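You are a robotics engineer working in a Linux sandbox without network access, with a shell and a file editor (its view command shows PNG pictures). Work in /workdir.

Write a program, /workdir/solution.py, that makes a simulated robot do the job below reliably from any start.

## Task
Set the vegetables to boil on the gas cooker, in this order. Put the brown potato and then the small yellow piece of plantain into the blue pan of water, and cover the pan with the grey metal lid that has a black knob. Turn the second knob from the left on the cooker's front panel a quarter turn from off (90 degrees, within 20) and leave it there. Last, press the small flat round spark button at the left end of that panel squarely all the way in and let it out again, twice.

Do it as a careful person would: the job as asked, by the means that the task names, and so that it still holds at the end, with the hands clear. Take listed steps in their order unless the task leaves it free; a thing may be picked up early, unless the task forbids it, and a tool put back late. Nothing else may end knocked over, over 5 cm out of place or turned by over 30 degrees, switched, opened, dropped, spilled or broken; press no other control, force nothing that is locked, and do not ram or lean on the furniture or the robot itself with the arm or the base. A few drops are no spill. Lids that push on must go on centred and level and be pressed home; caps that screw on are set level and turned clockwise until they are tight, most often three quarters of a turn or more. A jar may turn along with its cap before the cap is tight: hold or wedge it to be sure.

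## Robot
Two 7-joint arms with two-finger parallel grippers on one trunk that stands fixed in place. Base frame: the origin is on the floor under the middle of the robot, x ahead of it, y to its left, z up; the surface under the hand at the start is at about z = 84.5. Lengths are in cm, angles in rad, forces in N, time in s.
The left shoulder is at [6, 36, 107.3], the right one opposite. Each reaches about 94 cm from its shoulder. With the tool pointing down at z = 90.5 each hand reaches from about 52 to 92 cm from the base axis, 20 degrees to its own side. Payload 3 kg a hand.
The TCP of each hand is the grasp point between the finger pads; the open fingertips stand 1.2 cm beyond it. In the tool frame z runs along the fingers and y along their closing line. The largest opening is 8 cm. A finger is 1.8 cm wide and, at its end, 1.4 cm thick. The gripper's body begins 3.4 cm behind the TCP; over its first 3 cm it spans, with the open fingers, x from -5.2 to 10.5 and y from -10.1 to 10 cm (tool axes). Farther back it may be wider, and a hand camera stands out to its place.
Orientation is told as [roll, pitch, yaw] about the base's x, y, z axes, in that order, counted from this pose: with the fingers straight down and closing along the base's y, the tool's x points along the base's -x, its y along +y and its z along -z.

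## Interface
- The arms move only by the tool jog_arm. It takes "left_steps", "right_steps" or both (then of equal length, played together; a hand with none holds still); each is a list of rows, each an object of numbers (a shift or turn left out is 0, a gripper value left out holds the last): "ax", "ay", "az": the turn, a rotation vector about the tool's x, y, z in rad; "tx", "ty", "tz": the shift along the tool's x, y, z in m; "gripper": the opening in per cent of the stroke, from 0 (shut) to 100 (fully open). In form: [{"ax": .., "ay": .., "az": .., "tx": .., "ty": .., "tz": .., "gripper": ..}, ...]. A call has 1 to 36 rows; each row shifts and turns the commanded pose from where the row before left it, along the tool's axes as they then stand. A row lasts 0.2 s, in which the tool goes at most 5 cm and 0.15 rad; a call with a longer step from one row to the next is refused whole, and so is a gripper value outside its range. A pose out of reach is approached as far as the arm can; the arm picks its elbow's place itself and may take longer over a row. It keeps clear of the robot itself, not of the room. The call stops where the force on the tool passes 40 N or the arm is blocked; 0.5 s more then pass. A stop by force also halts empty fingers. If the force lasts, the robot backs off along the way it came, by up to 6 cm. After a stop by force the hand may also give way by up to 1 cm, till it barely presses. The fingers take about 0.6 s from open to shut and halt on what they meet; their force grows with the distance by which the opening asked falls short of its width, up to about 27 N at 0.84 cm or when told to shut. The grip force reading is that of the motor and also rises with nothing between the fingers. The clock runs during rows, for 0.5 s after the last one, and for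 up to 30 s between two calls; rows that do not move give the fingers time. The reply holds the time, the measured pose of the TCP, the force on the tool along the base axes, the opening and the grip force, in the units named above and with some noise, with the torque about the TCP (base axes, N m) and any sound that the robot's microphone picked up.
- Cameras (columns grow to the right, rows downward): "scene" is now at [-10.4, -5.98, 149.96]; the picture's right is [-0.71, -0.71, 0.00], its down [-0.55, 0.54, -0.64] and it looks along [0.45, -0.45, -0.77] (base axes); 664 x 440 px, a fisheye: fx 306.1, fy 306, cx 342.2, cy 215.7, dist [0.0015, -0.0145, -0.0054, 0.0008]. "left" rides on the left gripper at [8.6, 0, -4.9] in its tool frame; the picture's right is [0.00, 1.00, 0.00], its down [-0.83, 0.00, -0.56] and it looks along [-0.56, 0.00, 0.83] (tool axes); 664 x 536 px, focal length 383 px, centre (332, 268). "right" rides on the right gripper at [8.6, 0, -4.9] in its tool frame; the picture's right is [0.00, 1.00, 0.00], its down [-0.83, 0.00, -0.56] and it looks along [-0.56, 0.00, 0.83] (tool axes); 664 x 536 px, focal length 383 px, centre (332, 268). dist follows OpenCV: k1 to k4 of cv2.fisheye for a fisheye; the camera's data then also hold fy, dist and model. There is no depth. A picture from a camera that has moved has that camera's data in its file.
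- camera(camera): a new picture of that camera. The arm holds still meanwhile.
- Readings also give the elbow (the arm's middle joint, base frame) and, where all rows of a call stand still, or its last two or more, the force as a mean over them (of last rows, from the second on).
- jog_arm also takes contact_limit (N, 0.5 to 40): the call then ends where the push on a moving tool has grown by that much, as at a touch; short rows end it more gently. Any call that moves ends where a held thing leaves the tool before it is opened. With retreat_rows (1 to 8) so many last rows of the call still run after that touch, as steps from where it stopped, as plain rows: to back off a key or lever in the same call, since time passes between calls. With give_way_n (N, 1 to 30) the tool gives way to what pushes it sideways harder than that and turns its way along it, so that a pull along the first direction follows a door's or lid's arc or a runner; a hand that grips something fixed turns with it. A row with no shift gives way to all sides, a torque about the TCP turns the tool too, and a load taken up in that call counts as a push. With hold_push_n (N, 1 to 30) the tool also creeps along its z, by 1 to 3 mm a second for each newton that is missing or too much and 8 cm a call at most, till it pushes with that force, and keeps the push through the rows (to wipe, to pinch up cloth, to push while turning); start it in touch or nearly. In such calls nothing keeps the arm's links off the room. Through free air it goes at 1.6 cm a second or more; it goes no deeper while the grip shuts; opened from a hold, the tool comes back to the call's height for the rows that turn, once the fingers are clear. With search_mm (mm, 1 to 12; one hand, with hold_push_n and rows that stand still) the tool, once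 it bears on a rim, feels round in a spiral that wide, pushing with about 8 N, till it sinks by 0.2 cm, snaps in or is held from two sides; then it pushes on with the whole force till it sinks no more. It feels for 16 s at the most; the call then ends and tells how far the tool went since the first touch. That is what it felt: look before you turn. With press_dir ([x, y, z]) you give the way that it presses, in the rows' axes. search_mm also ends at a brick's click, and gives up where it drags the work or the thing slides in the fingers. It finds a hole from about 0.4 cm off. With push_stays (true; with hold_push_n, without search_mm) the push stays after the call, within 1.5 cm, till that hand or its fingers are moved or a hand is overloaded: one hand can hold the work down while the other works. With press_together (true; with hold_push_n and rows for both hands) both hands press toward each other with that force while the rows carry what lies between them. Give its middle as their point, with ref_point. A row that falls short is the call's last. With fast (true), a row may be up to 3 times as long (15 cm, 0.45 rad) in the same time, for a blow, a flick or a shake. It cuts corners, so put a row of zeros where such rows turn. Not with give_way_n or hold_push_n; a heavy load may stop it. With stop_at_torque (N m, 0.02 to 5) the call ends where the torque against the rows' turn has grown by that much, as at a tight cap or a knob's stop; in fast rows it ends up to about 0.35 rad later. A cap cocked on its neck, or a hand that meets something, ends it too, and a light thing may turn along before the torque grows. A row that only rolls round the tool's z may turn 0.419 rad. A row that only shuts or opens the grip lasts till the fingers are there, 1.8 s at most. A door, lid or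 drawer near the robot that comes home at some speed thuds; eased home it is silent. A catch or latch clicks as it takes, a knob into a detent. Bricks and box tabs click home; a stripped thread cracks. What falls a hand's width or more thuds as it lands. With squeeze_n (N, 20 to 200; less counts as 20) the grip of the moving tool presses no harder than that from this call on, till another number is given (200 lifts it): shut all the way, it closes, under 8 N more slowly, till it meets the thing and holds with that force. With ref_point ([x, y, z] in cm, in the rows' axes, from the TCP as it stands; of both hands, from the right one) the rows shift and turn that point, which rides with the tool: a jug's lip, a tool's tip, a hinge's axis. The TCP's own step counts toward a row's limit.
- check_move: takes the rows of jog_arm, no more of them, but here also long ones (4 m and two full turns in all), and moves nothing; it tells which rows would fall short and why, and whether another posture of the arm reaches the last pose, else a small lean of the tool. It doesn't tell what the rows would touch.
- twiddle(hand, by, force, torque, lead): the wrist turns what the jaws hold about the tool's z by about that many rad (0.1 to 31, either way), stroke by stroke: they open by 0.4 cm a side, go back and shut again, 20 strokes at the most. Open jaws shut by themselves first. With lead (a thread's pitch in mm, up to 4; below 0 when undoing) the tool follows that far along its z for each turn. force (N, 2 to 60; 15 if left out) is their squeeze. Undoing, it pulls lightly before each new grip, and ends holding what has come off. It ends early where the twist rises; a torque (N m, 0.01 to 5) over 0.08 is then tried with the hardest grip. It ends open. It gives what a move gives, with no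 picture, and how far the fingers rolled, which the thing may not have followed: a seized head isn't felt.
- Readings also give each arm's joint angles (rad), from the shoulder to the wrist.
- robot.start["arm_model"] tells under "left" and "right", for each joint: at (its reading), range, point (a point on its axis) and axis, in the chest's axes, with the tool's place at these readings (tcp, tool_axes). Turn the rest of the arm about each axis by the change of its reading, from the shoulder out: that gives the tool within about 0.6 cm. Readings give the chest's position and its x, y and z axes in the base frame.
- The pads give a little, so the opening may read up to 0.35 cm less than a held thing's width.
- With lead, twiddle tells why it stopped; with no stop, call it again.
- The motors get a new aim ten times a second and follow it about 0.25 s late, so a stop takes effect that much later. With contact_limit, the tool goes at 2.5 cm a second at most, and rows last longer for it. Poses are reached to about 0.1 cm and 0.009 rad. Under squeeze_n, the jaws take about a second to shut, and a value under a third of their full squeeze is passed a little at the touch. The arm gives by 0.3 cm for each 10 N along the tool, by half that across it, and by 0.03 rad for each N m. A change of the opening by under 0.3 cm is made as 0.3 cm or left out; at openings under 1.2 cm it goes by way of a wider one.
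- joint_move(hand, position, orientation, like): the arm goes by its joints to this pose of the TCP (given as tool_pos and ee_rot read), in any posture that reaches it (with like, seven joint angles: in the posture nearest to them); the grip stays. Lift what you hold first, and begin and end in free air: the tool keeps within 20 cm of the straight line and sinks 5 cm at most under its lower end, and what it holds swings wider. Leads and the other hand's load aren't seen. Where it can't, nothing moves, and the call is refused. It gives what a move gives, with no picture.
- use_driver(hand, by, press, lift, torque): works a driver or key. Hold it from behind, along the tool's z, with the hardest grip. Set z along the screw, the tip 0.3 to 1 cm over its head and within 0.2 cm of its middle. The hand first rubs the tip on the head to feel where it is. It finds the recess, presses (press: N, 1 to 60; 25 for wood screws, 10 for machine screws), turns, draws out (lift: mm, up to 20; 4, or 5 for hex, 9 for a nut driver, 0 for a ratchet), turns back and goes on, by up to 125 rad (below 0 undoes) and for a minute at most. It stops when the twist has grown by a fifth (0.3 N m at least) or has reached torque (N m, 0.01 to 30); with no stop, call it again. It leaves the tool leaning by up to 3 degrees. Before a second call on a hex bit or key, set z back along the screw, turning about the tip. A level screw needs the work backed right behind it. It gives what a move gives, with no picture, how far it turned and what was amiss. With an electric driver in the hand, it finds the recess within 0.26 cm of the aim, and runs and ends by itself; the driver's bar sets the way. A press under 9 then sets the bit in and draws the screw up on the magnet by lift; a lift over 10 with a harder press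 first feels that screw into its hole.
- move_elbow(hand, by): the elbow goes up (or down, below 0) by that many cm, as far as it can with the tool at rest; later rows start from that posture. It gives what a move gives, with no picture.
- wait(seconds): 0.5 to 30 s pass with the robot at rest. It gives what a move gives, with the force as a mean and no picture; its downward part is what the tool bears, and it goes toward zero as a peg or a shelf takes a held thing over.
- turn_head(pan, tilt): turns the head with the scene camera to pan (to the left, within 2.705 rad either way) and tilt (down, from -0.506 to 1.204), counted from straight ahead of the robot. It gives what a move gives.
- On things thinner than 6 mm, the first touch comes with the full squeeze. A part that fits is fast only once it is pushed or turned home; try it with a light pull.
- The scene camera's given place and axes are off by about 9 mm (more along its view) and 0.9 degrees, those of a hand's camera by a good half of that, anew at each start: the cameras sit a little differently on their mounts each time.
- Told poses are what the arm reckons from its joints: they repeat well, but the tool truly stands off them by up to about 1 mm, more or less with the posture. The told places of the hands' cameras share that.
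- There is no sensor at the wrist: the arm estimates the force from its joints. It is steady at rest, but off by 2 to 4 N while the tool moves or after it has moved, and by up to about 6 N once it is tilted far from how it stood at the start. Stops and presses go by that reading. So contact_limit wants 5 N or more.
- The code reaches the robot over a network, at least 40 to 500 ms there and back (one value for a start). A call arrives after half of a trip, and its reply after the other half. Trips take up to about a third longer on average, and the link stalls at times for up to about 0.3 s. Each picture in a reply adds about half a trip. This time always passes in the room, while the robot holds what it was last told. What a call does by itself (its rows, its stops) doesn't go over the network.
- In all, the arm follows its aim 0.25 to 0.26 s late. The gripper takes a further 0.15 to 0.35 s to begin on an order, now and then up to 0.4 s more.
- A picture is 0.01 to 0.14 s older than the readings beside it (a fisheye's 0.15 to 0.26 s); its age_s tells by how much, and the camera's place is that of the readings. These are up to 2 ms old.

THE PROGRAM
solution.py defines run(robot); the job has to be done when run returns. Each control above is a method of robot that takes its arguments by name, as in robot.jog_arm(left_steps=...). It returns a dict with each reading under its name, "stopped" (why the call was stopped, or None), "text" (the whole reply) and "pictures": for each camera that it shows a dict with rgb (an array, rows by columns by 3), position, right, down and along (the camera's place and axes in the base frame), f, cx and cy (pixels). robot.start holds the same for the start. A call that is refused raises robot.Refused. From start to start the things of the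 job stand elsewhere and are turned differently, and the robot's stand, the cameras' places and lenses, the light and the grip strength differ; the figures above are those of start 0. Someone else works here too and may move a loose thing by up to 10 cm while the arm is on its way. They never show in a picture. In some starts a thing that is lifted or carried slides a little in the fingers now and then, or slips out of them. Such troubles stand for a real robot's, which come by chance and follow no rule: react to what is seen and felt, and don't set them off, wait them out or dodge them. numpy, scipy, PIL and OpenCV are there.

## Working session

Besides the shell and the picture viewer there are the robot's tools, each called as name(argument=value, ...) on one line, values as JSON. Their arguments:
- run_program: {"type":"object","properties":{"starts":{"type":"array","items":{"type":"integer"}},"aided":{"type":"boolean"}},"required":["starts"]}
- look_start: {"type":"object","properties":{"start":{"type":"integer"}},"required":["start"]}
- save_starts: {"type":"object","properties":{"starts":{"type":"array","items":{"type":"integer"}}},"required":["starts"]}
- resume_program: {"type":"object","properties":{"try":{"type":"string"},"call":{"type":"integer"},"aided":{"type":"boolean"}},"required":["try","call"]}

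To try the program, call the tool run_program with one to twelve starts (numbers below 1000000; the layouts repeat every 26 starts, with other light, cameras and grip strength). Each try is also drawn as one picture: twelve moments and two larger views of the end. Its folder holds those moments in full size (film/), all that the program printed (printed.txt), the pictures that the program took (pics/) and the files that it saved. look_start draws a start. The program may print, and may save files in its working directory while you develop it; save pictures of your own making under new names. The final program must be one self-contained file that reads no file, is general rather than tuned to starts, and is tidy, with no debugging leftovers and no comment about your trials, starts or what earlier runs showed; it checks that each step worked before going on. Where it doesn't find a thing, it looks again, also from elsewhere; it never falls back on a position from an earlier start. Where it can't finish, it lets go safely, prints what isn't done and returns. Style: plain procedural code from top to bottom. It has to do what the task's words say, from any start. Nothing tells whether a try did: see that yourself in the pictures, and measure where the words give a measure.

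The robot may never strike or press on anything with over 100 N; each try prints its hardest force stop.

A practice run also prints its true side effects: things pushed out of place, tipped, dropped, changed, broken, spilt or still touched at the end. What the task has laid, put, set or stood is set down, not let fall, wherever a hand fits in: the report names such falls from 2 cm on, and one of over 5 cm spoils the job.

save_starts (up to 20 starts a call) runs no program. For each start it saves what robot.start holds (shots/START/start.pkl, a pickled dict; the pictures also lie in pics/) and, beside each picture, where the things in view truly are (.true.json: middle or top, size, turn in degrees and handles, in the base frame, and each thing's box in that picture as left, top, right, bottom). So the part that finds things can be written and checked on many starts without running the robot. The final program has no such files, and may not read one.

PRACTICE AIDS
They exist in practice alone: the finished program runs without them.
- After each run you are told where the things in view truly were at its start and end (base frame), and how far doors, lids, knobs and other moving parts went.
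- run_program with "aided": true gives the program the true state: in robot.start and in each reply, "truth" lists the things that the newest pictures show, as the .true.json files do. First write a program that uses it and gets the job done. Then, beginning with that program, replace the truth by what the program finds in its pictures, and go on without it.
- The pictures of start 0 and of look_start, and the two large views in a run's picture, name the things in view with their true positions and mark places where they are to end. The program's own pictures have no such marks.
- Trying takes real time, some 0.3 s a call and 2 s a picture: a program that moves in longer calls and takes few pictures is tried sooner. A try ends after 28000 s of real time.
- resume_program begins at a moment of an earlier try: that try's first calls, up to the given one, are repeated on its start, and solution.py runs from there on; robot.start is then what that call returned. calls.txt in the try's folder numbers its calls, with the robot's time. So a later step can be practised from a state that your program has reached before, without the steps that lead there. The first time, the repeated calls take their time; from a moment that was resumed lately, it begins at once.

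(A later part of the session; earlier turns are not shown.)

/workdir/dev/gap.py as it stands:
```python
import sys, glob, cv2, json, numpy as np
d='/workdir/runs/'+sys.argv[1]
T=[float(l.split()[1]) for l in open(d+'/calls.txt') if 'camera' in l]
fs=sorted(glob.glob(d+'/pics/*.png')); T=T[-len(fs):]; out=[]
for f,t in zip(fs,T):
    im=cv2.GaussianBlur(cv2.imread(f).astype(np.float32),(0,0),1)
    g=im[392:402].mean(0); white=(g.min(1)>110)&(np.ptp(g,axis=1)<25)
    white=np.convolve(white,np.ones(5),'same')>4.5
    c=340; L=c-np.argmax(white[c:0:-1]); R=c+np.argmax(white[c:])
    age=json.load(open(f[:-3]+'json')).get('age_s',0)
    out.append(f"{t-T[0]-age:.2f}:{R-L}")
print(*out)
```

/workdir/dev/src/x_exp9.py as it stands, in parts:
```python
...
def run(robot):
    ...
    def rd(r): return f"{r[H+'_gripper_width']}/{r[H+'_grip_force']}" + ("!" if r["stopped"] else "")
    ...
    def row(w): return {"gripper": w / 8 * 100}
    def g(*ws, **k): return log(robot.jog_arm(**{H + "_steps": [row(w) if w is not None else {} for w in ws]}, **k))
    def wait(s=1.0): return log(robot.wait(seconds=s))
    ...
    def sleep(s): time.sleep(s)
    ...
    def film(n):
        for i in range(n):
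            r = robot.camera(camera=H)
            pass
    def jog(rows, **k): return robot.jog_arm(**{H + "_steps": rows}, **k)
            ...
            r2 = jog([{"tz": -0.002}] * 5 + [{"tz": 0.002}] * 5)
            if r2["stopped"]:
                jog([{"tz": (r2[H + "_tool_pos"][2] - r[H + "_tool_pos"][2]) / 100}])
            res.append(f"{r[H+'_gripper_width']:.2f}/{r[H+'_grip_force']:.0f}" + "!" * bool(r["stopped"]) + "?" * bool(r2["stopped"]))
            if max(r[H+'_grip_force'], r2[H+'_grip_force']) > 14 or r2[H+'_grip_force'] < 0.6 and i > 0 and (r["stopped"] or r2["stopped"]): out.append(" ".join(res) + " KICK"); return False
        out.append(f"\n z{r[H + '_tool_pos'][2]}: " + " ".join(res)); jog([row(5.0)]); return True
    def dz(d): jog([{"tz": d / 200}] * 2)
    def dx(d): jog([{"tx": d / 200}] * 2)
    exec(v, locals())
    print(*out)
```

resume_program(try="076_start3", call=90)

```text
start 3: the program ran to its end; ended at 154 s after 24 calls; force stops 0; side effects: none; picture: runs/094_start3/film.png
truly, at the start (base frame, cm): potato middle [91.8, 27.3, 91.2], turned -35.0 degrees; milk pan middle [72.0, -14.4, 91.9], turned -90.0 degrees; fried plantain piece middle [62.9, 20.9, 89.9], turned -66.0 degrees; pot lid middle [79.5, -31.0, 89.9], turned -90.0 degrees; front left ring knob middle [53.5, -13.7, 79.8], turned to 0.0 degrees (shut 0.0, open 150.0); spark button middle [54.3, 1.6, 79.6], slid to -0.0 (shut 0.0, open 0.3); burner cap middle [72.0, -31.0, 86.3], turned -90.0 degrees; front right ring knob middle [53.5, -21.7, 79.8], turned to 0.0 degrees (shut 0.0, open 150.0); back right ring knob middle [53.5, -29.7, 79.8], turned to 0.0 degrees (shut 0.0, open 150.0); pan support middle [83.5, -31.0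, 86.1], turned -90.0 degrees; oven knob middle [53.5, -38.2, 79.8], turned to 0.0 degrees (shut 0.0, open 190.0)
truly, at the end (base frame, cm): potato middle [70.4, -4.3, 90.4], turned -115.0 degrees; milk pan middle [72.0, -14.4, 91.9], turned -90.0 degrees; fried plantain piece middle [63.1, 20.8, 89.9], turned -66.0 degrees; pot lid middle [79.5, -31.0, 89.9], turned -90.0 degrees; front left ring knob middle [53.5, -13.7, 79.8], turned to 0.0 degrees (shut 0.0, open 150.0); spark button middle [54.3, 1.6, 79.6], slid to -0.0 (shut 0.0, open 0.3); back left ring knob middle [53.5, -5.7, 79.8], turned to 0.0 degrees (shut 0.0, open 150.0); pan support middle [83.5, -7.4, 86.1], turned -90.0 degrees; burner cap middle [95.0, -7.4, 86.3], turned -90.0 degrees; dish soap tub middle [106.2, 25.5, 91.8], turned -128.0 degrees; dish sponge middle [106.2, 25.5, 93.8]
truly, parts that move: front left ring knob turns from 0 (shut) to 150 (open) degrees: 0 at the start, 0 to 0 on the way, 0 at the end; spark button slides from 0 (shut) to 3 (open) mm: -0 at the start, -0 to -0 on the way, -0 at the end; front right ring knob turns from 0 (shut) to 150 (open) degrees: 0 at the start, 0 to 0 on the way, 0 at the end; back right ring knob turns from 0 (shut) to 150 (open) degrees: 0 at the start, 0 to 0 on the way, 0 at the end; oven knob turns from 0 (shut) to 190 (open) degrees: 0 at the start, 0 to 0 on the way, 0 at the end; back left ring knob turns from 0 (shut) to 150 (open) degrees: 0 at the start, 0 to 0 on the way, 0 at the end
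g(8); ga(3.3, squeeze_n=20); film(20); wait(0.5); g(6) => 1.1s 7.99/0.0; 1.3s 6.41/0.0; 3.8s 3.38/5.8; 1.2s 5.98/0.0;
```

```bash
cd /workdir/dev; python gap.py 093_start3; python gap.py 094_start3; tail -28 ../runs/094_start3/calls.txt | head -8 | tr '\n' ';'
```

```text
-0.04:229 0.06:229 0.26:229 0.38:229 0.46:229 0.68:229 0.76:229 0.97:229 1.05:229 1.17:229 1.38:228 1.46:229 1.57:229 1.67:229 1.86:229 1.97:229
-0.04:357 0.08:338 0.25:324 0.37:322 0.48:305 0.68:288 0.78:288 0.96:271 1.07:254 1.18:254 1.36:238 1.45:235 1.56:230 1.67:228 1.86:228 1.97:229 2.08:228 2.28:228 2.37:228 2.57:228
87 141.8 s jog_arm;88 142.8 s jog_arm;89 142.8 s camera;90 146.2 s jog_arm;91 147.3 s jog_arm;92 148.6 s jog_arm;93 148.7 s camera;94 148.8 s camera;
```

```bash
cd /workdir/dev; python - <<'E'
s=open('src/x_exp9.py').read()
s=s.replace("    exec(v, locals())","""    def acyc(n, ask, frm=6.0, idle=2.0, seed=0, how="sleep", **k):
        rng = np.random.default_rng(seed); roll = 0; side = 0
        for i in range(n):
            time.sleep(rng.uniform(0, 0.1))
            r = jog([dict(row(ask), tz=-0.001)], **k)
            if how == "sleep": time.sleep(idle); r2 = robot.wait(seconds=0.5)
            else: r2 = robot.wait(seconds=idle + 0.5)
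            out.append(f"{r[H+'_gripper_width']:.1f}>{r2[H+'_gripper_width']:.2f}/{r2[H+'_grip_force']:.0f}" + "!" * bool(r["stopped"]) + "?" * bool(r2["stopped"]))
            if not 1.5 < r2[H+'_grip_force'] < 15: out.append(f"KICK at {i}"); return
            jog([row(frm)])
            new = rng.uniform(-0.3, 0.3); d = rng.uniform(0, 0.25) * (-1 if side > 0 else 1); side += d
            jog([{"az": (new - roll) / 2}] * 2 + [{"ty": d / 100, "tz": 0.001}]); roll = new
    exec(v, locals())""")
open('src/x_exp9.py','w').write(s)
E
cp src/x_exp9.py /workdir/solution.py
cat > queue.txt <<'E'
acyc(30, 3.3, squeeze_n=20)
acyc(30, 3.3, how="wait", squeeze_n=20)
E
```

```text
(no output)
```

resume_program(try="076_start3", call=90)

```text
start 3: the program ran to its end; ended at 274 s after 74 calls; force stops 0; side effects: plantain piece broken; picture: runs/095_start3/film.png
truly, at the start (base frame, cm): potato middle [91.8, 27.3, 91.2], turned -35.0 degrees; milk pan middle [72.0, -14.4, 91.9], turned -90.0 degrees; fried plantain piece middle [62.9, 20.9, 89.9], turned -66.0 degrees; pot lid middle [79.5, -31.0, 89.9], turned -90.0 degrees; front left ring knob middle [53.5, -13.7, 79.8], turned to 0.0 degrees (shut 0.0, open 150.0); spark button middle [54.3, 1.6, 79.6], slid to -0.0 (shut 0.0, open 0.3); burner cap middle [72.0, -31.0, 86.3], turned -90.0 degrees; front right ring knob middle [53.5, -21.7, 79.8], turned to 0.0 degrees (shut 0.0, open 150.0); back right ring knob middle [53.5, -29.7, 79.8], turned to 0.0 degrees (shut 0.0, open 150.0); pan support middle [83.5, -31.0, 86.1], turned -90.0 degrees; oven knob middle [53.5, -38.2, 79.8], turned to 0.0 degrees (shut 0.0, open 190.0)
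truly, at the end (base frame, cm): potato middle [70.4, -4.3, 90.4], turned -115.0 degrees; milk pan middle [72.0, -14.4, 91.9], turned -90.0 degrees; fried plantain piece middle [63.0, 20.8, 89.9], turned -71.0 degrees; pot lid middle [79.5, -31.0, 89.9], turned -90.0 degrees; front left ring knob middle [53.5, -13.7, 79.8], turned to 0.0 degrees (shut 0.0, open 150.0); spark button middle [54.3, 1.6, 79.6], slid to -0.0 (shut 0.0, open 0.3); back left ring knob middle [53.5, -5.7, 79.8], turned to 0.0 degrees (shut 0.0, open 150.0); pan support middle [83.5, -7.4, 86.1], turned -90.0 degrees; burner cap middle [95.0, -7.4, 86.3], turned -90.0 degrees; dish soap tub middle [106.2, 25.5, 91.8], turned -128.0 degrees; dish sponge middle [106.2, 25.5, 93.8]
truly, parts that move: front left ring knob turns from 0 (shut) to 150 (open) degrees: 0 at the start, 0 to 0 on the way, 0 at the end; spark button slides from 0 (shut) to 3 (open) mm: -0 at the start, -0 to -0 on the way, -0 at the end; front right ring knob turns from 0 (shut) to 150 (open) degrees: 0 at the start, 0 to 0 on the way, 0 at the end; back right ring knob turns from 0 (shut) to 150 (open) degrees: 0 at the start, 0 to 0 on the way, 0 at the end; oven knob turns from 0 (shut) to 190 (open) degrees: 0 at the start, 0 to 0 on the way, 0 at the end; back left ring knob turns from 0 (shut) to 150 (open) degrees: 0 at the start, 0 to 0 on the way, 0 at the end
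acyc(30, 3.3, squeeze_n=20) => 4.0>3.38/6 4.0>3.38/6 4.0>3.38/6 4.1>3.38/5 4.1>3.36/6 4.0>3.36/6 4.1>3.41/6 4.0>3.38/6 4.0>3.36/6 4.1>3.36/7 4.0>3.36/7 4.1>3.38/5 4.4>3.36/6 4.0>3.36/6 4.0>3.36/7 4.0>3.38/6 4.4>3.36/6 4.0>3.36/6 4.2>3.31/0 KICK at 18
```

resume_program(try="076_start3", call=90)

```text
start 3: the program ran to its end; ended at 246 s after 58 calls; force stops 0; side effects: plantain piece broken; picture: runs/096_start3/film.png
truly, at the start (base frame, cm): potato middle [91.8, 27.3, 91.2], turned -35.0 degrees; milk pan middle [72.0, -14.4, 91.9], turned -90.0 degrees; fried plantain piece middle [62.9, 20.9, 89.9], turned -66.0 degrees; pot lid middle [79.5, -31.0, 89.9], turned -90.0 degrees; front left ring knob middle [53.5, -13.7, 79.8], turned to 0.0 degrees (shut 0.0, open 150.0); spark button middle [54.3, 1.6, 79.6], slid to -0.0 (shut 0.0, open 0.3); burner cap middle [72.0, -31.0, 86.3], turned -90.0 degrees; front right ring knob middle [53.5, -21.7, 79.8], turned to 0.0 degrees (shut 0.0, open 150.0); back right ring knob middle [53.5, -29.7, 79.8], turned to 0.0 degrees (shut 0.0, open 150.0); pan support middle [83.5, -31.0, 86.1], turned -90.0 degrees; oven knob middle [53.5, -38.2, 79.8], turned to 0.0 degrees (shut 0.0, open 190.0)
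truly, at the end (base frame, cm): potato middle [70.4, -4.3, 90.4], turned -115.0 degrees; milk pan middle [72.0, -14.4, 91.9], turned -90.0 degrees; fried plantain piece middle [63.1, 20.9, 89.9], turned -64.0 degrees; pot lid middle [79.5, -31.0, 89.9], turned -90.0 degrees; front left ring knob middle [53.5, -13.7, 79.8], turned to 0.0 degrees (shut 0.0, open 150.0); spark button middle [54.3, 1.6, 79.6], slid to -0.0 (shut 0.0, open 0.3); back left ring knob middle [53.5, -5.7, 79.8], turned to 0.0 degrees (shut 0.0, open 150.0); pan support middle [83.5, -7.4, 86.1], turned -90.0 degrees; burner cap middle [95.0, -7.4, 86.3], turned -90.0 degrees; dish soap tub middle [106.2, 25.5, 91.8], turned -128.0 degrees; dish sponge middle [106.2, 25.5, 93.8]
truly, parts that move: front left ring knob turns from 0 (shut) to 150 (open) degrees: 0 at the start, 0 to 0 on the way, 0 at the end; spark button slides from 0 (shut) to 3 (open) mm: -0 at the start, -0 to -0 on the way, -0 at the end; front right ring knob turns from 0 (shut) to 150 (open) degrees: 0 at the start, 0 to 0 on the way, 0 at the end; back right ring knob turns from 0 (shut) to 150 (open) degrees: 0 at the start, 0 to 0 on the way, 0 at the end; oven knob turns from 0 (shut) to 190 (open) degrees: 0 at the start, 0 to 0 on the way, 0 at the end; back left ring knob turns from 0 (shut) to 150 (open) degrees: 0 at the start, 0 to 0 on the way, 0 at the end
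acyc(30, 3.3, how="wait", squeeze_n=20) => 4.0>3.38/6 4.0>3.38/6 4.1>3.38/6 4.1>3.38/5 4.1>3.38/7 4.0>3.36/6 4.1>3.38/5 4.0>3.36/6 4.0>3.36/6 4.1>3.38/5 4.0>3.36/6 4.1>3.36/7 4.4>3.38/7 4.0>3.36/6 4.1>3.29/0 KICK at 14
```

```bash
cd /workdir/dev; python - <<'E'
s=open('src/x_exp9.py').read()
s=s.replace("""            r = jog([dict(row(ask), tz=-0.001)], **k)
            if how == "sleep": time.sleep(idle); r2 = robot.wait(seconds=0.5)
""","""            if how == "sync": jog([{"tz": -0.001}])
            t = robot.wait(seconds=0.5)["time"] if how == "sync" else 0
            r = jog([dict(row(ask), tz=-0.001)] if how != "sync" else [row(ask)], **k)
            if how == "sync": out.append(f"{r['time']-t:.1f}s")
            if how == "sleep": time.sleep(idle); r2 = robot.wait(seconds=0.5)
""")
open('src/x_exp9.py','w').write(s)
E
cp src/x_exp9.py /workdir/solution.py
cat > queue.txt <<'E'
acyc(30, 3.3, how="sync", idle=0.5, seed=3, squeeze_n=20)
acyc(50, 3.15, how="wait", seed=4, squeeze_n=20)
acyc(50, 3.45, how="wait", seed=5, squeeze_n=20)
E
```

```text
(no output)
```

resume_program(try="076_start3", call=90)

```text
start 3: the program ran to its end; ended at 264 s after 88 calls; force stops 0; side effects: plantain piece broken; picture: runs/097_start3/film.png
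truly, at the start (base frame, cm): potato middle [91.8, 27.3, 91.2], turned -35.0 degrees; milk pan middle [72.0, -14.4, 91.9], turned -90.0 degrees; fried plantain piece middle [62.9, 20.9, 89.9], turned -66.0 degrees; pot lid middle [79.5, -31.0, 89.9], turned -90.0 degrees; front left ring knob middle [53.5, -13.7, 79.8], turned to 0.0 degrees (shut 0.0, open 150.0); spark button middle [54.3, 1.6, 79.6], slid to -0.0 (shut 0.0, open 0.3); burner cap middle [72.0, -31.0, 86.3], turned -90.0 degrees; front right ring knob middle [53.5, -21.7, 79.8], turned to 0.0 degrees (shut 0.0, open 150.0); back right ring knob middle [53.5, -29.7, 79.8], turned to 0.0 degrees (shut 0.0, open 150.0); pan support middle [83.5, -31.0, 86.1], turned -90.0 degrees; oven knob middle [53.5, -38.2, 79.8], turned to 0.0 degrees (shut 0.0, open 190.0)
truly, at the end (base frame, cm): potato middle [70.4, -4.3, 90.4], turned -115.0 degrees; milk pan middle [72.0, -14.4, 91.9], turned -90.0 degrees; fried plantain piece middle [63.0, 20.9, 89.9], turned -69.0 degrees; pot lid middle [79.5, -31.0, 89.9], turned -90.0 degrees; front left ring knob middle [53.5, -13.7, 79.8], turned to 0.0 degrees (shut 0.0, open 150.0); spark button middle [54.3, 1.6, 79.6], slid to -0.0 (shut 0.0, open 0.3); back left ring knob middle [53.5, -5.7, 79.8], turned to 0.0 degrees (shut 0.0, open 150.0); pan support middle [83.5, -7.4, 86.1], turned -90.0 degrees; burner cap middle [95.0, -7.4, 86.3], turned -90.0 degrees; dish soap tub middle [106.2, 25.5, 91.8], turned -128.0 degrees; dish sponge middle [106.2, 25.5, 93.8]; front right ring knob middle [53.5, -21.7, 79.8], turned to 0.0 degrees (shut 0.0, open 150.0)
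truly, parts that move: front left ring knob turns from 0 (shut) to 150 (open) degrees: 0 at the start, 0 to 0 on the way, 0 at the end; spark button slides from 0 (shut) to 3 (open) mm: -0 at the start, -0 to -0 on the way, -0 at the end; front right ring knob turns from 0 (shut) to 150 (open) degrees: 0 at the start, 0 to 0 on the way, 0 at the end; back right ring knob turns from 0 (shut) to 150 (open) degrees: 0 at the start, 0 to 0 on the way, 0 at the end; oven knob turns from 0 (shut) to 190 (open) degrees: 0 at the start, 0 to 0 on the way, 0 at the end; back left ring knob turns from 0 (shut) to 150 (open) degrees: 0 at the start, 0 to 0 on the way, 0 at the end
acyc(30, 3.3, how="sync", idle=0.5, seed=3, squeeze_n=20) => 2.2s 3.4>3.38/6 2.0s 3.4>3.36/6 2.0s 3.4>3.36/6 2.0s 3.4>3.38/6 2.2s 3.4>3.38/6 2.0s 3.4>3.36/6 2.2s 3.4>3.41/6 2.2s 3.4>3.41/6 1.9s 3.4>3.38/6 1.9s 3.4>3.36/7 2.2s 3.4>3.38/7 2.2s 3.4>3.36/6 2.4s 3.4>3.36/6 2.0s 3.4>3.36/6 2.0s 3.4>3.31/0 KICK at 14
```

resume_program(try="076_start3", call=90)

```text
start 3: the program ran to its end; ended at 219 s after 42 calls; force stops 0; side effects: plantain piece broken; picture: runs/098_start3/film.png
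truly, at the start (base frame, cm): potato middle [91.8, 27.3, 91.2], turned -35.0 degrees; milk pan middle [72.0, -14.4, 91.9], turned -90.0 degrees; fried plantain piece middle [62.9, 20.9, 89.9], turned -66.0 degrees; pot lid middle [79.5, -31.0, 89.9], turned -90.0 degrees; front left ring knob middle [53.5, -13.7, 79.8], turned to 0.0 degrees (shut 0.0, open 150.0); spark button middle [54.3, 1.6, 79.6], slid to -0.0 (shut 0.0, open 0.3); burner cap middle [72.0, -31.0, 86.3], turned -90.0 degrees; front right ring knob middle [53.5, -21.7, 79.8], turned to 0.0 degrees (shut 0.0, open 150.0); back right ring knob middle [53.5, -29.7, 79.8], turned to 0.0 degrees (shut 0.0, open 150.0); pan support middle [83.5, -31.0, 86.1], turned -90.0 degrees; oven knob middle [53.5, -38.2, 79.8], turned to 0.0 degrees (shut 0.0, open 190.0)
truly, at the end (base frame, cm): potato middle [70.4, -4.3, 90.4], turned -115.0 degrees; milk pan middle [72.0, -14.4, 91.9], turned -90.0 degrees; fried plantain piece middle [63.0, 20.8, 89.9], turned -71.0 degrees; pot lid middle [79.5, -31.0, 89.9], turned -90.0 degrees; front left ring knob middle [53.5, -13.7, 79.8], turned to 0.0 degrees (shut 0.0, open 150.0); spark button middle [54.3, 1.6, 79.6], slid to -0.0 (shut 0.0, open 0.3); back left ring knob middle [53.5, -5.7, 79.8], turned to 0.0 degrees (shut 0.0, open 150.0); pan support middle [83.5, -7.4, 86.1], turned -90.0 degrees; burner cap middle [95.0, -7.4, 86.3], turned -90.0 degrees; dish soap tub middle [106.2, 25.5, 91.8], turned -128.0 degrees; dish sponge middle [106.2, 25.5, 93.8]; front right ring knob middle [53.5, -21.7, 79.8], turned to 0.0 degrees (shut 0.0, open 150.0)
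truly, parts that move: front left ring knob turns from 0 (shut) to 150 (open) degrees: 0 at the start, 0 to 0 on the way, 0 at the end; spark button slides from 0 (shut) to 3 (open) mm: -0 at the start, -0 to -0 on the way, -0 at the end; front right ring knob turns from 0 (shut) to 150 (open) degrees: 0 at the start, 0 to 0 on the way, 0 at the end; back right ring knob turns from 0 (shut) to 150 (open) degrees: 0 at the start, 0 to 0 on the way, 0 at the end; oven knob turns from 0 (shut) to 190 (open) degrees: 0 at the start, 0 to 0 on the way, 0 at the end; back left ring knob turns from 0 (shut) to 150 (open) degrees: 0 at the start, 0 to 0 on the way, 0 at the end
acyc(50, 3.15, how="wait", seed=4, squeeze_n=20) => 4.0>3.26/10 4.0>3.26/9 4.1>3.26/9 4.0>3.26/9 4.4>3.26/10 4.2>3.26/9 4.2>3.26/10 4.0>3.29/10 4.1>3.26/10 4.4>3.26/10 4.1>3.31/0 KICK at 10
```

resume_program(try="076_start3", call=90)

```text
start 3: the program ran to its end; ended at 212 s after 38 calls; force stops 0; side effects: plantain piece broken; picture: runs/099_start3/film.png
truly, at the start (base frame, cm): potato middle [91.8, 27.3, 91.2], turned -35.0 degrees; milk pan middle [72.0, -14.4, 91.9], turned -90.0 degrees; fried plantain piece middle [62.9, 20.9, 89.9], turned -66.0 degrees; pot lid middle [79.5, -31.0, 89.9], turned -90.0 degrees; front left ring knob middle [53.5, -13.7, 79.8], turned to 0.0 degrees (shut 0.0, open 150.0); spark button middle [54.3, 1.6, 79.6], slid to -0.0 (shut 0.0, open 0.3); burner cap middle [72.0, -31.0, 86.3], turned -90.0 degrees; front right ring knob middle [53.5, -21.7, 79.8], turned to 0.0 degrees (shut 0.0, open 150.0); back right ring knob middle [53.5, -29.7, 79.8], turned to 0.0 degrees (shut 0.0, open 150.0); pan support middle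 [83.5, -31.0, 86.1], turned -90.0 degrees; oven knob middle [53.5, -38.2, 79.8], turned to 0.0 degrees (shut 0.0, open 190.0)
truly, at the end (base frame, cm): potato middle [70.4, -4.3, 90.4], turned -115.0 degrees; milk pan middle [72.0, -14.4, 91.9], turned -90.0 degrees; fried plantain piece middle [63.0, 20.7, 89.9], turned -67.0 degrees; pot lid middle [79.5, -31.0, 89.9], turned -90.0 degrees; front left ring knob middle [53.5, -13.7, 79.8], turned to 0.0 degrees (shut 0.0, open 150.0); spark button middle [54.3, 1.6, 79.6], slid to -0.0 (shut 0.0, open 0.3); back left ring knob middle [53.5, -5.7, 79.8], turned to 0.0 degrees (shut 0.0, open 150.0); pan support middle [83.5, -7.4, 86.1], turned -90.0 degrees; burner cap middle [95.0, -7.4, 86.3], turned -90.0 degrees; dish soap tub middle [106.2, 25.5, 91.8], turned -128.0 degrees; dish sponge middle [106.2, 25.5, 93.8]; front right ring knob middle [53.5, -21.7, 79.8], turned to 0.0 degrees (shut 0.0, open 150.0)
truly, parts that move: front left ring knob turns from 0 (shut) to 150 (open) degrees: 0 at the start, 0 to 0 on the way, 0 at the end; spark button slides from 0 (shut) to 3 (open) mm: -0 at the start, -0 to -0 on the way, -0 at the end; front right ring knob turns from 0 (shut) to 150 (open) degrees: 0 at the start, 0 to 0 on the way, 0 at the end; back right ring knob turns from 0 (shut) to 150 (open) degrees: 0 at the start, 0 to 0 on the way, 0 at the end; oven knob turns from 0 (shut) to 190 (open) degrees: 0 at the start, 0 to 0 on the way, 0 at the end; back left ring knob turns from 0 (shut) to 150 (open) degrees: 0 at the start, 0 to 0 on the way, 0 at the end
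acyc(50, 3.45, how="wait", seed=5, squeeze_n=20) => 4.0>3.46/4 4.2>3.46/4 4.0>3.43/4 4.1>3.48/3 4.0>3.41/5 4.1>3.43/4 4.1>3.48/3 4.3>3.43/5 4.0>3.43/4 4.1>3.46/0 KICK at 9
```

```bash
cd /workdir/dev; python - <<'E'
s=open('src/x_exp9.py').read()
s=s.replace("    exec(v, locals())","""    def cyc(n, ask, frm=6.0, seed=0, rollamp=0.0, yamp=0.0, sq=20, **k):
        rng = np.random.default_rng(seed); roll = 0; side = 0; seen = []
        for i in range(n):
            jog([row(frm)], squeeze_n=200)
            new = rng.uniform(-rollamp, rollamp); d = rng.uniform(0, yamp) * (-1 if side > 0 else 1); side += d
            if rollamp or yamp: jog([{"az": (new - roll) / 2}] * 2 + [{"ty": d / 100}]); roll = new
            time.sleep(rng.uniform(0, 0.1))
            r = jog([row(ask)], squeeze_n=sq); r2 = robot.wait(seconds=1.0)
            seen.append(f"{r2[H+'_gripper_width']:.2f}/{r2[H+'_grip_force']:.0f}" + "!" * bool(r["stopped"]))
            if not 1.5 < r2[H+'_grip_force'] < 15: out.append(f"{seen[:2]} {seen[-3:]} stops {sum('!' in x for x in seen)} KICK at {i} roll {roll:.2f} d {d:.2f}"); return False
        out.append(f"{seen[:2]} {seen[-2:]} stops {sum('!' in x for x in seen)} none in {n};"); return True
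    exec(v, locals())""")
open('src/x_exp9.py','w').write(s)
E
cp src/x_exp9.py /workdir/solution.py
cat > queue.txt <<'E'
cyc(60, 3.3) and cyc(30, 3.3, sq=200) and cyc(60, 3.3, yamp=0.25) and cyc(60, 3.3, rollamp=0.3)
cyc(1, 3.3) and cyc(40, 3.3, sq=200) and cyc(40, 3.3, sq=200, yamp=0.25) and cyc(40, 3.3, sq=200, rollamp=0.3)
E
```

```text
(no output)
```

resume_program(try="076_start3", call=90)

```text
start 3: the program ran to its end; ended at 166 s after 12 calls; force stops 0; side effects: plantain piece broken; picture: runs/100_start3/film.png
truly, at the start (base frame, cm): potato middle [91.8, 27.3, 91.2], turned -35.0 degrees; milk pan middle [72.0, -14.4, 91.9], turned -90.0 degrees; fried plantain piece middle [62.9, 20.9, 89.9], turned -66.0 degrees; pot lid middle [79.5, -31.0, 89.9], turned -90.0 degrees; front left ring knob middle [53.5, -13.7, 79.8], turned to 0.0 degrees (shut 0.0, open 150.0); spark button middle [54.3, 1.6, 79.6], slid to -0.0 (shut 0.0, open 0.3); burner cap middle [72.0, -31.0, 86.3], turned -90.0 degrees; front right ring knob middle [53.5, -21.7, 79.8], turned to 0.0 degrees (shut 0.0, open 150.0); back right ring knob middle [53.5, -29.7, 79.8], turned to 0.0 degrees (shut 0.0, open 150.0); pan support middle [83.5, -31.0, 86.1], turned -90.0 degrees; oven knob middle [53.5, -38.2, 79.8], turned to 0.0 degrees (shut 0.0, open 190.0)
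truly, at the end (base frame, cm): potato middle [70.4, -4.3, 90.4], turned -115.0 degrees; milk pan middle [72.0, -14.4, 91.9], turned -90.0 degrees; fried plantain piece middle [63.1, 20.9, 89.9], turned -64.0 degrees; pot lid middle [79.5, -31.0, 89.9], turned -90.0 degrees; front left ring knob middle [53.5, -13.7, 79.8], turned to 0.0 degrees (shut 0.0, open 150.0); spark button middle [54.3, 1.6, 79.6], slid to -0.0 (shut 0.0, open 0.3); back left ring knob middle [53.5, -5.7, 79.8], turned to 0.0 degrees (shut 0.0, open 150.0); pan support middle [83.5, -7.4, 86.1], turned -90.0 degrees; burner cap middle [95.0, -7.4, 86.3], turned -90.0 degrees; dish soap tub middle [106.2, 25.5, 91.8], turned -128.0 degrees; dish sponge middle [106.2, 25.5, 93.8]; front right ring knob middle [53.5, -21.7, 79.8], turned to 0.0 degrees (shut 0.0, open 150.0)
truly, parts that move: front left ring knob turns from 0 (shut) to 150 (open) degrees: 0 at the start, 0 to 0 on the way, 0 at the end; spark button slides from 0 (shut) to 3 (open) mm: -0 at the start, -0 to -0 on the way, -0 at the end; front right ring knob turns from 0 (shut) to 150 (open) degrees: 0 at the start, 0 to 0 on the way, 0 at the end; back right ring knob turns from 0 (shut) to 150 (open) degrees: 0 at the start, 0 to 0 on the way, 0 at the end; oven knob turns from 0 (shut) to 190 (open) degrees: 0 at the start, 0 to 0 on the way, 0 at the end; back left ring knob turns from 0 (shut) to 150 (open) degrees: 0 at the start, 0 to 0 on the way, 0 at the end
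cyc(60, 3.3) and cyc(30, 3.3, sq=200) and cyc(60, 3.3, yamp=0.25) and cyc(60, 3.3, rollamp=0.3) => ['3.41/6', '3.41/6'] ['3.41/6', '3.41/6', '3.31/0!'] stops 1 KICK at 3 roll 0.00 d 0.00
```

resume_program(try="076_start3", call=90)

```text
start 3: the program ran to its end; ended at 350 s after 151 calls; force stops 0; side effects: plantain piece broken; picture: runs/101_start3/film.png
truly, at the start (base frame, cm): potato middle [91.8, 27.3, 91.2], turned -35.0 degrees; milk pan middle [72.0, -14.4, 91.9], turned -90.0 degrees; fried plantain piece middle [62.9, 20.9, 89.9], turned -66.0 degrees; pot lid middle [79.5, -31.0, 89.9], turned -90.0 degrees; front left ring knob middle [53.5, -13.7, 79.8], turned to 0.0 degrees (shut 0.0, open 150.0); spark button middle [54.3, 1.6, 79.6], slid to -0.0 (shut 0.0, open 0.3); burner cap middle [72.0, -31.0, 86.3], turned -90.0 degrees; front right ring knob middle [53.5, -21.7, 79.8], turned to 0.0 degrees (shut 0.0, open 150.0); back right ring knob middle [53.5, -29.7, 79.8], turned to 0.0 degrees (shut 0.0, open 150.0); pan support middle [83.5, -31.0, 86.1], turned -90.0 degrees; oven knob middle [53.5, -38.2, 79.8], turned to 0.0 degrees (shut 0.0, open 190.0)
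truly, at the end (base frame, cm): potato middle [70.4, -4.3, 90.4], turned -115.0 degrees; milk pan middle [72.0, -14.4, 91.9], turned -90.0 degrees; fried plantain piece middle [63.1, 21.0, 89.9], turned -61.0 degrees; pot lid middle [79.5, -31.0, 89.9], turned -90.0 degrees; front left ring knob middle [53.5, -13.7, 79.8], turned to 0.0 degrees (shut 0.0, open 150.0); spark button middle [54.3, 1.6, 79.6], slid to -0.0 (shut 0.0, open 0.3); back left ring knob middle [53.5, -5.7, 79.8], turned to 0.0 degrees (shut 0.0, open 150.0); pan support middle [83.5, -7.4, 86.1], turned -90.0 degrees; burner cap middle [95.0, -7.4, 86.3], turned -90.0 degrees; dish soap tub middle [106.2, 25.5, 91.8], turned -128.0 degrees; dish sponge middle [106.2, 25.5, 93.8]; front right ring knob middle [53.5, -21.7, 79.8], turned to 0.0 degrees (shut 0.0, open 150.0)
truly, parts that move: front left ring knob turns from 0 (shut) to 150 (open) degrees: 0 at the start, 0 to 0 on the way, 0 at the end; spark button slides from 0 (shut) to 3 (open) mm: -0 at the start, -0 to -0 on the way, -0 at the end; front right ring knob turns from 0 (shut) to 150 (open) degrees: 0 at the start, 0 to 0 on the way, 0 at the end; back right ring knob turns from 0 (shut) to 150 (open) degrees: 0 at the start, 0 to 0 on the way, 0 at the end; oven knob turns from 0 (shut) to 190 (open) degrees: 0 at the start, 0 to 0 on the way, 0 at the end; back left ring knob turns from 0 (shut) to 150 (open) degrees: 0 at the start, 0 to 0 on the way, 0 at the end
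cyc(1, 3.3) and cyc(40, 3.3, sq=200) and cyc(40, 3.3, sq=200, yamp=0.25) and cyc(40, 3.3, sq=200, rollamp=0.3) => ['3.41/6'] ['3.41/6'] stops 0 none in 1; ['3.36/4!', '3.36/4'] ['3.36/4', '3.36/4'] stops 1 none in 40; ['3.36/4', '3.36/5'] ['3.31/7!', '3.36/6', '3.31/0!'] stops 2 KICK at 6 roll 0.00 d -0.11
```

```bash
cd /workdir/dev; tail -4 ../runs/099_start3/calls.txt | tr '\n' ';';  tail -3 ../runs/098_start3/calls.txt | tr '\n' ';'; cat > queue.txt <<'E'
film(24); wait(0.5)
film(24); wait(0.5)
E
```

```text
125 205.9 s jog_arm;126 207.1 s jog_arm;127 208.5 s jog_arm;128 211.6 s wait;130 214.4 s jog_arm;131 215.8 s jog_arm;132 218.9 s wait;
```

resume_program(try="099_start3", call=127)

```text
start 3: the program ran to its end; ended at 213 s after 25 calls; force stops 0; side effects: plantain piece broken; picture: runs/102_start3/film.png
truly, at the start (base frame, cm): potato middle [91.8, 27.3, 91.2], turned -35.0 degrees; milk pan middle [72.0, -14.4, 91.9], turned -90.0 degrees; fried plantain piece middle [62.9, 20.9, 89.9], turned -66.0 degrees; pot lid middle [79.5, -31.0, 89.9], turned -90.0 degrees; front left ring knob middle [53.5, -13.7, 79.8], turned to 0.0 degrees (shut 0.0, open 150.0); spark button middle [54.3, 1.6, 79.6], slid to -0.0 (shut 0.0, open 0.3); burner cap middle [72.0, -31.0, 86.3], turned -90.0 degrees; front right ring knob middle [53.5, -21.7, 79.8], turned to 0.0 degrees (shut 0.0, open 150.0); back right ring knob middle [53.5, -29.7, 79.8], turned to 0.0 degrees (shut 0.0, open 150.0); pan support middle [83.5, -31.0, 86.1], turned -90.0 degrees; oven knob middle [53.5, -38.2, 79.8], turned to 0.0 degrees (shut 0.0, open 190.0)
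truly, at the end (base frame, cm): potato middle [70.4, -4.3, 90.4], turned -115.0 degrees; milk pan middle [72.0, -14.4, 91.9], turned -90.0 degrees; fried plantain piece middle [63.0, 20.7, 89.9], turned -67.0 degrees; pot lid middle [79.5, -31.0, 89.9], turned -90.0 degrees; front left ring knob middle [53.5, -13.7, 79.8], turned to 0.0 degrees (shut 0.0, open 150.0); spark button middle [54.3, 1.6, 79.6], slid to -0.0 (shut 0.0, open 0.3); burner cap middle [72.0, -7.4, 86.3], turned -90.0 degrees; back left ring knob middle [53.5, -5.7, 79.8], turned to 0.0 degrees (shut 0.0, open 150.0); pan support middle [83.5, -7.4, 86.1], turned -90.0 degrees; burner cap middle [95.0, -7.4, 86.3], turned -90.0 degrees; dish soap tub middle [106.2, 25.5, 91.8], turned -128.0 degrees; dish sponge middle [106.2, 25.5, 93.8]; front right ring knob middle [53.5, -21.7, 79.8], turned to 0.0 degrees (shut 0.0, open 150.0)
truly, parts that move: front left ring knob turns from 0 (shut) to 150 (open) degrees: 0 at the start, 0 to 0 on the way, 0 at the end; spark button slides from 0 (shut) to 3 (open) mm: -0 at the start, -0 to -0 on the way, -0 at the end; front right ring knob turns from 0 (shut) to 150 (open) degrees: 0 at the start, 0 to 0 on the way, 0 at the end; back right ring knob turns from 0 (shut) to 150 (open) degrees: 0 at the start, 0 to 0 on the way, 0 at the end; oven knob turns from 0 (shut) to 190 (open) degrees: 0 at the start, 0 to 0 on the way, 0 at the end; back left ring knob turns from 0 (shut) to 150 (open) degrees: 0 at the start, 0 to 0 on the way, 0 at the end
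film(24); wait(0.5) => 4.5s 3.46/0.1;
```

resume_program(try="098_start3", call=131)

```text
start 3: the program ran to its end; ended at 220 s after 25 calls; force stops 0; side effects: plantain piece broken; picture: runs/103_start3/film.png
truly, at the start (base frame, cm): potato middle [91.8, 27.3, 91.2], turned -35.0 degrees; milk pan middle [72.0, -14.4, 91.9], turned -90.0 degrees; fried plantain piece middle [62.9, 20.9, 89.9], turned -66.0 degrees; pot lid middle [79.5, -31.0, 89.9], turned -90.0 degrees; front left ring knob middle [53.5, -13.7, 79.8], turned to 0.0 degrees (shut 0.0, open 150.0); spark button middle [54.3, 1.6, 79.6], slid to -0.0 (shut 0.0, open 0.3); burner cap middle [72.0, -31.0, 86.3], turned -90.0 degrees; front right ring knob middle [53.5, -21.7, 79.8], turned to 0.0 degrees (shut 0.0, open 150.0); back right ring knob middle [53.5, -29.7, 79.8], turned to 0.0 degrees (shut 0.0, open 150.0); pan support middle [83.5, -31.0, 86.1], turned -90.0 degrees; oven knob middle [53.5, -38.2, 79.8], turned to 0.0 degrees (shut 0.0, open 190.0)
truly, at the end (base frame, cm): potato middle [70.4, -4.3, 90.4], turned -115.0 degrees; milk pan middle [72.0, -14.4, 91.9], turned -90.0 degrees; fried plantain piece middle [63.0, 20.8, 89.9], turned -71.0 degrees; pot lid middle [79.5, -31.0, 89.9], turned -90.0 degrees; front left ring knob middle [53.5, -13.7, 79.8], turned to 0.0 degrees (shut 0.0, open 150.0); spark button middle [54.3, 1.6, 79.6], slid to -0.0 (shut 0.0, open 0.3); back left ring knob middle [53.5, -5.7, 79.8], turned to 0.0 degrees (shut 0.0, open 150.0); pan support middle [83.5, -7.4, 86.1], turned -90.0 degrees; burner cap middle [95.0, -7.4, 86.3], turned -90.0 degrees; dish soap tub middle [106.2, 25.5, 91.8],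 turned -128.0 degrees; dish sponge middle [106.2, 25.5, 93.8]; front right ring knob middle [53.5, -21.7, 79.8], turned to 0.0 degrees (shut 0.0, open 150.0)
truly, parts that move: front left ring knob turns from 0 (shut) to 150 (open) degrees: 0 at the start, 0 to 0 on the way, 0 at the end; spark button slides from 0 (shut) to 3 (open) mm: -0 at the start, -0 to -0 on the way, -0 at the end; front right ring knob turns from 0 (shut) to 150 (open) degrees: 0 at the start, 0 to 0 on the way, 0 at the end; back right ring knob turns from 0 (shut) to 150 (open) degrees: 0 at the start, 0 to 0 on the way, 0 at the end; oven knob turns from 0 (shut) to 190 (open) degrees: 0 at the start, 0 to 0 on the way, 0 at the end; back left ring knob turns from 0 (shut) to 150 (open) degrees: 0 at the start, 0 to 0 on the way, 0 at the end
film(24); wait(0.5) => 4.1s 3.31/0.1;
```

```bash
cd /workdir/dev; sed -i 's/:{R-L}")/:{3.38+(R-L-228.5)\/42.5:.2f}")/' gap.py; python gap.py 102_start3; python gap.py 103_start3; python gap.py 094_start3
```

```text
-0.03:4.07 0.08:3.72 0.28:3.60 0.38:3.46 0.47:3.20 0.67:2.99 0.77:2.87 0.87:0.71 1.08:3.49 1.16:3.53 1.25:3.51 1.46:0.71 1.56:3.53 1.78:3.51 1.87:3.53 1.97:3.53 2.18:3.51 2.47:3.53 2.56:0.71 2.78:3.51 2.88:3.53 2.95:3.53 3.06:3.53 3.26:0.71
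-0.04:3.93 0.17:3.65 0.25:3.49 0.47:3.32 0.57:3.27 0.65:3.23 0.88:3.16 0.96:3.13 1.05:3.13 1.26:3.09 1.37:2.80 1.46:2.62 1.58:3.60 1.76:4.10 1.86:3.11 1.96:3.11 2.07:3.11 2.28:3.70 2.35:3.70 2.46:3.72 2.58:3.32 2.78:3.32 2.86:3.32 2.98:3.30
-0.04:6.40 0.08:5.96 0.25:5.63 0.37:5.58 0.48:5.18 0.68:4.78 0.78:4.78 0.96:4.38 1.07:3.98 1.18:3.98 1.36:3.60 1.45:3.53 1.56:3.42 1.67:3.37 1.86:3.37 1.97:3.39 2.08:3.37 2.28:3.37 2.37:3.37 2.57:3.37
```

```bash
cd /workdir/dev; python - <<'E'
s=open('src/x_exp9.py').read()
s=s.replace("    exec(v, locals())","""    def wedge(n, ask, seed=0, yamp=0.0):
        rng = np.random.default_rng(seed)
        for i in range(n):
            jog([row(3.9)]); jog([row(5.0)]); d = rng.uniform(-yamp, yamp)
            jog([{"tz": -0.008, "ty": d / 300}] * 3); jog([row(ask)])
            r0 = robot.wait(seconds=0.5)
            r = jog([{"tz": 0.002}] * 12); r2 = robot.wait(seconds=0.8)
            r3 = jog([{"tz": -0.005}] * 3); jog([{"tz": 0.005}] * 3)
            out.append(f"{d:.2f} {rd(r0)} {rd(r)} Fz{r[H+'_contact_force'][2]-r0[H+'_contact_force'][2]:.1f} z{r[H+'_tool_pos'][2]} {rd(r2)} up {rd(r3)};")
            if r["stopped"] or not 1 < r3[H+'_grip_force'] < 15: return
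    exec(v, locals())""")
open('src/x_exp9.py','w').write(s)
E
cp src/x_exp9.py /workdir/solution.py
cat > queue.txt <<'E'
dz(0.3); wedge(8, 3.4); film(1); g(6)
E
```

```text
(no output)
```

resume_program(try="076_start3", call=90)

```text
start 3: the program ran to its end; ended at 161 s after 12 calls; force stops 0; side effects: plantain piece broken; picture: runs/104_start3/film.png
truly, at the start (base frame, cm): potato middle [91.8, 27.3, 91.2], turned -35.0 degrees; milk pan middle [72.0, -14.4, 91.9], turned -90.0 degrees; fried plantain piece middle [62.9, 20.9, 89.9], turned -66.0 degrees; pot lid middle [79.5, -31.0, 89.9], turned -90.0 degrees; front left ring knob middle [53.5, -13.7, 79.8], turned to 0.0 degrees (shut 0.0, open 150.0); spark button middle [54.3, 1.6, 79.6], slid to -0.0 (shut 0.0, open 0.3); burner cap middle [72.0, -31.0, 86.3], turned -90.0 degrees; front right ring knob middle [53.5, -21.7, 79.8], turned to 0.0 degrees (shut 0.0, open 150.0); back right ring knob middle [53.5, -29.7, 79.8], turned to 0.0 degrees (shut 0.0, open 150.0); pan support middle [83.5, -31.0, 86.1], turned -90.0 degrees; oven knob middle [53.5, -38.2, 79.8], turned to 0.0 degrees (shut 0.0, open 190.0)
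truly, at the end (base frame, cm): potato middle [70.4, -4.3, 90.4], turned -115.0 degrees; milk pan middle [72.0, -14.4, 91.9], turned -90.0 degrees; fried plantain piece middle [63.2, 20.8, 89.9], turned -66.0 degrees; pot lid middle [79.5, -31.0, 89.9], turned -90.0 degrees; front left ring knob middle [53.5, -13.7, 79.8], turned to 0.0 degrees (shut 0.0, open 150.0); spark button middle [54.3, 1.6, 79.6], slid to -0.0 (shut 0.0, open 0.3); back left ring knob middle [53.5, -5.7, 79.8], turned to 0.0 degrees (shut 0.0, open 150.0); pan support middle [83.5, -7.4, 86.1], turned -90.0 degrees; burner cap middle [95.0, -7.4, 86.3], turned -90.0 degrees; dish soap tub middle [106.2, 25.5, 91.8], turned -128.0 degrees; dish sponge middle [106.2, 25.5, 93.8]; front right ring knob middle [53.5, -21.7, 79.8], turned to 0.0 degrees (shut 0.0, open 150.0)
truly, parts that move: front left ring knob turns from 0 (shut) to 150 (open) degrees: 0 at the start, 0 to 0 on the way, 0 at the end; spark button slides from 0 (shut) to 3 (open) mm: -0 at the start, -0 to -0 on the way, -0 at the end; front right ring knob turns from 0 (shut) to 150 (open) degrees: 0 at the start, 0 to 0 on the way, 0 at the end; back right ring knob turns from 0 (shut) to 150 (open) degrees: 0 at the start, 0 to 0 on the way, 0 at the end; oven knob turns from 0 (shut) to 190 (open) degrees: 0 at the start, 0 to 0 on the way, 0 at the end; back left ring knob turns from 0 (shut) to 150 (open) degrees: 0 at the start, 0 to 0 on the way, 0 at the end
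dz(0.3); wedge(8, 3.4); film(1); g(6) => 0.00 3.41/0.1 3.38/0.0 Fz1.8 z90.87 3.36/0.0 up 3.36/0.0; 15.1s 5.98/0.0;
```

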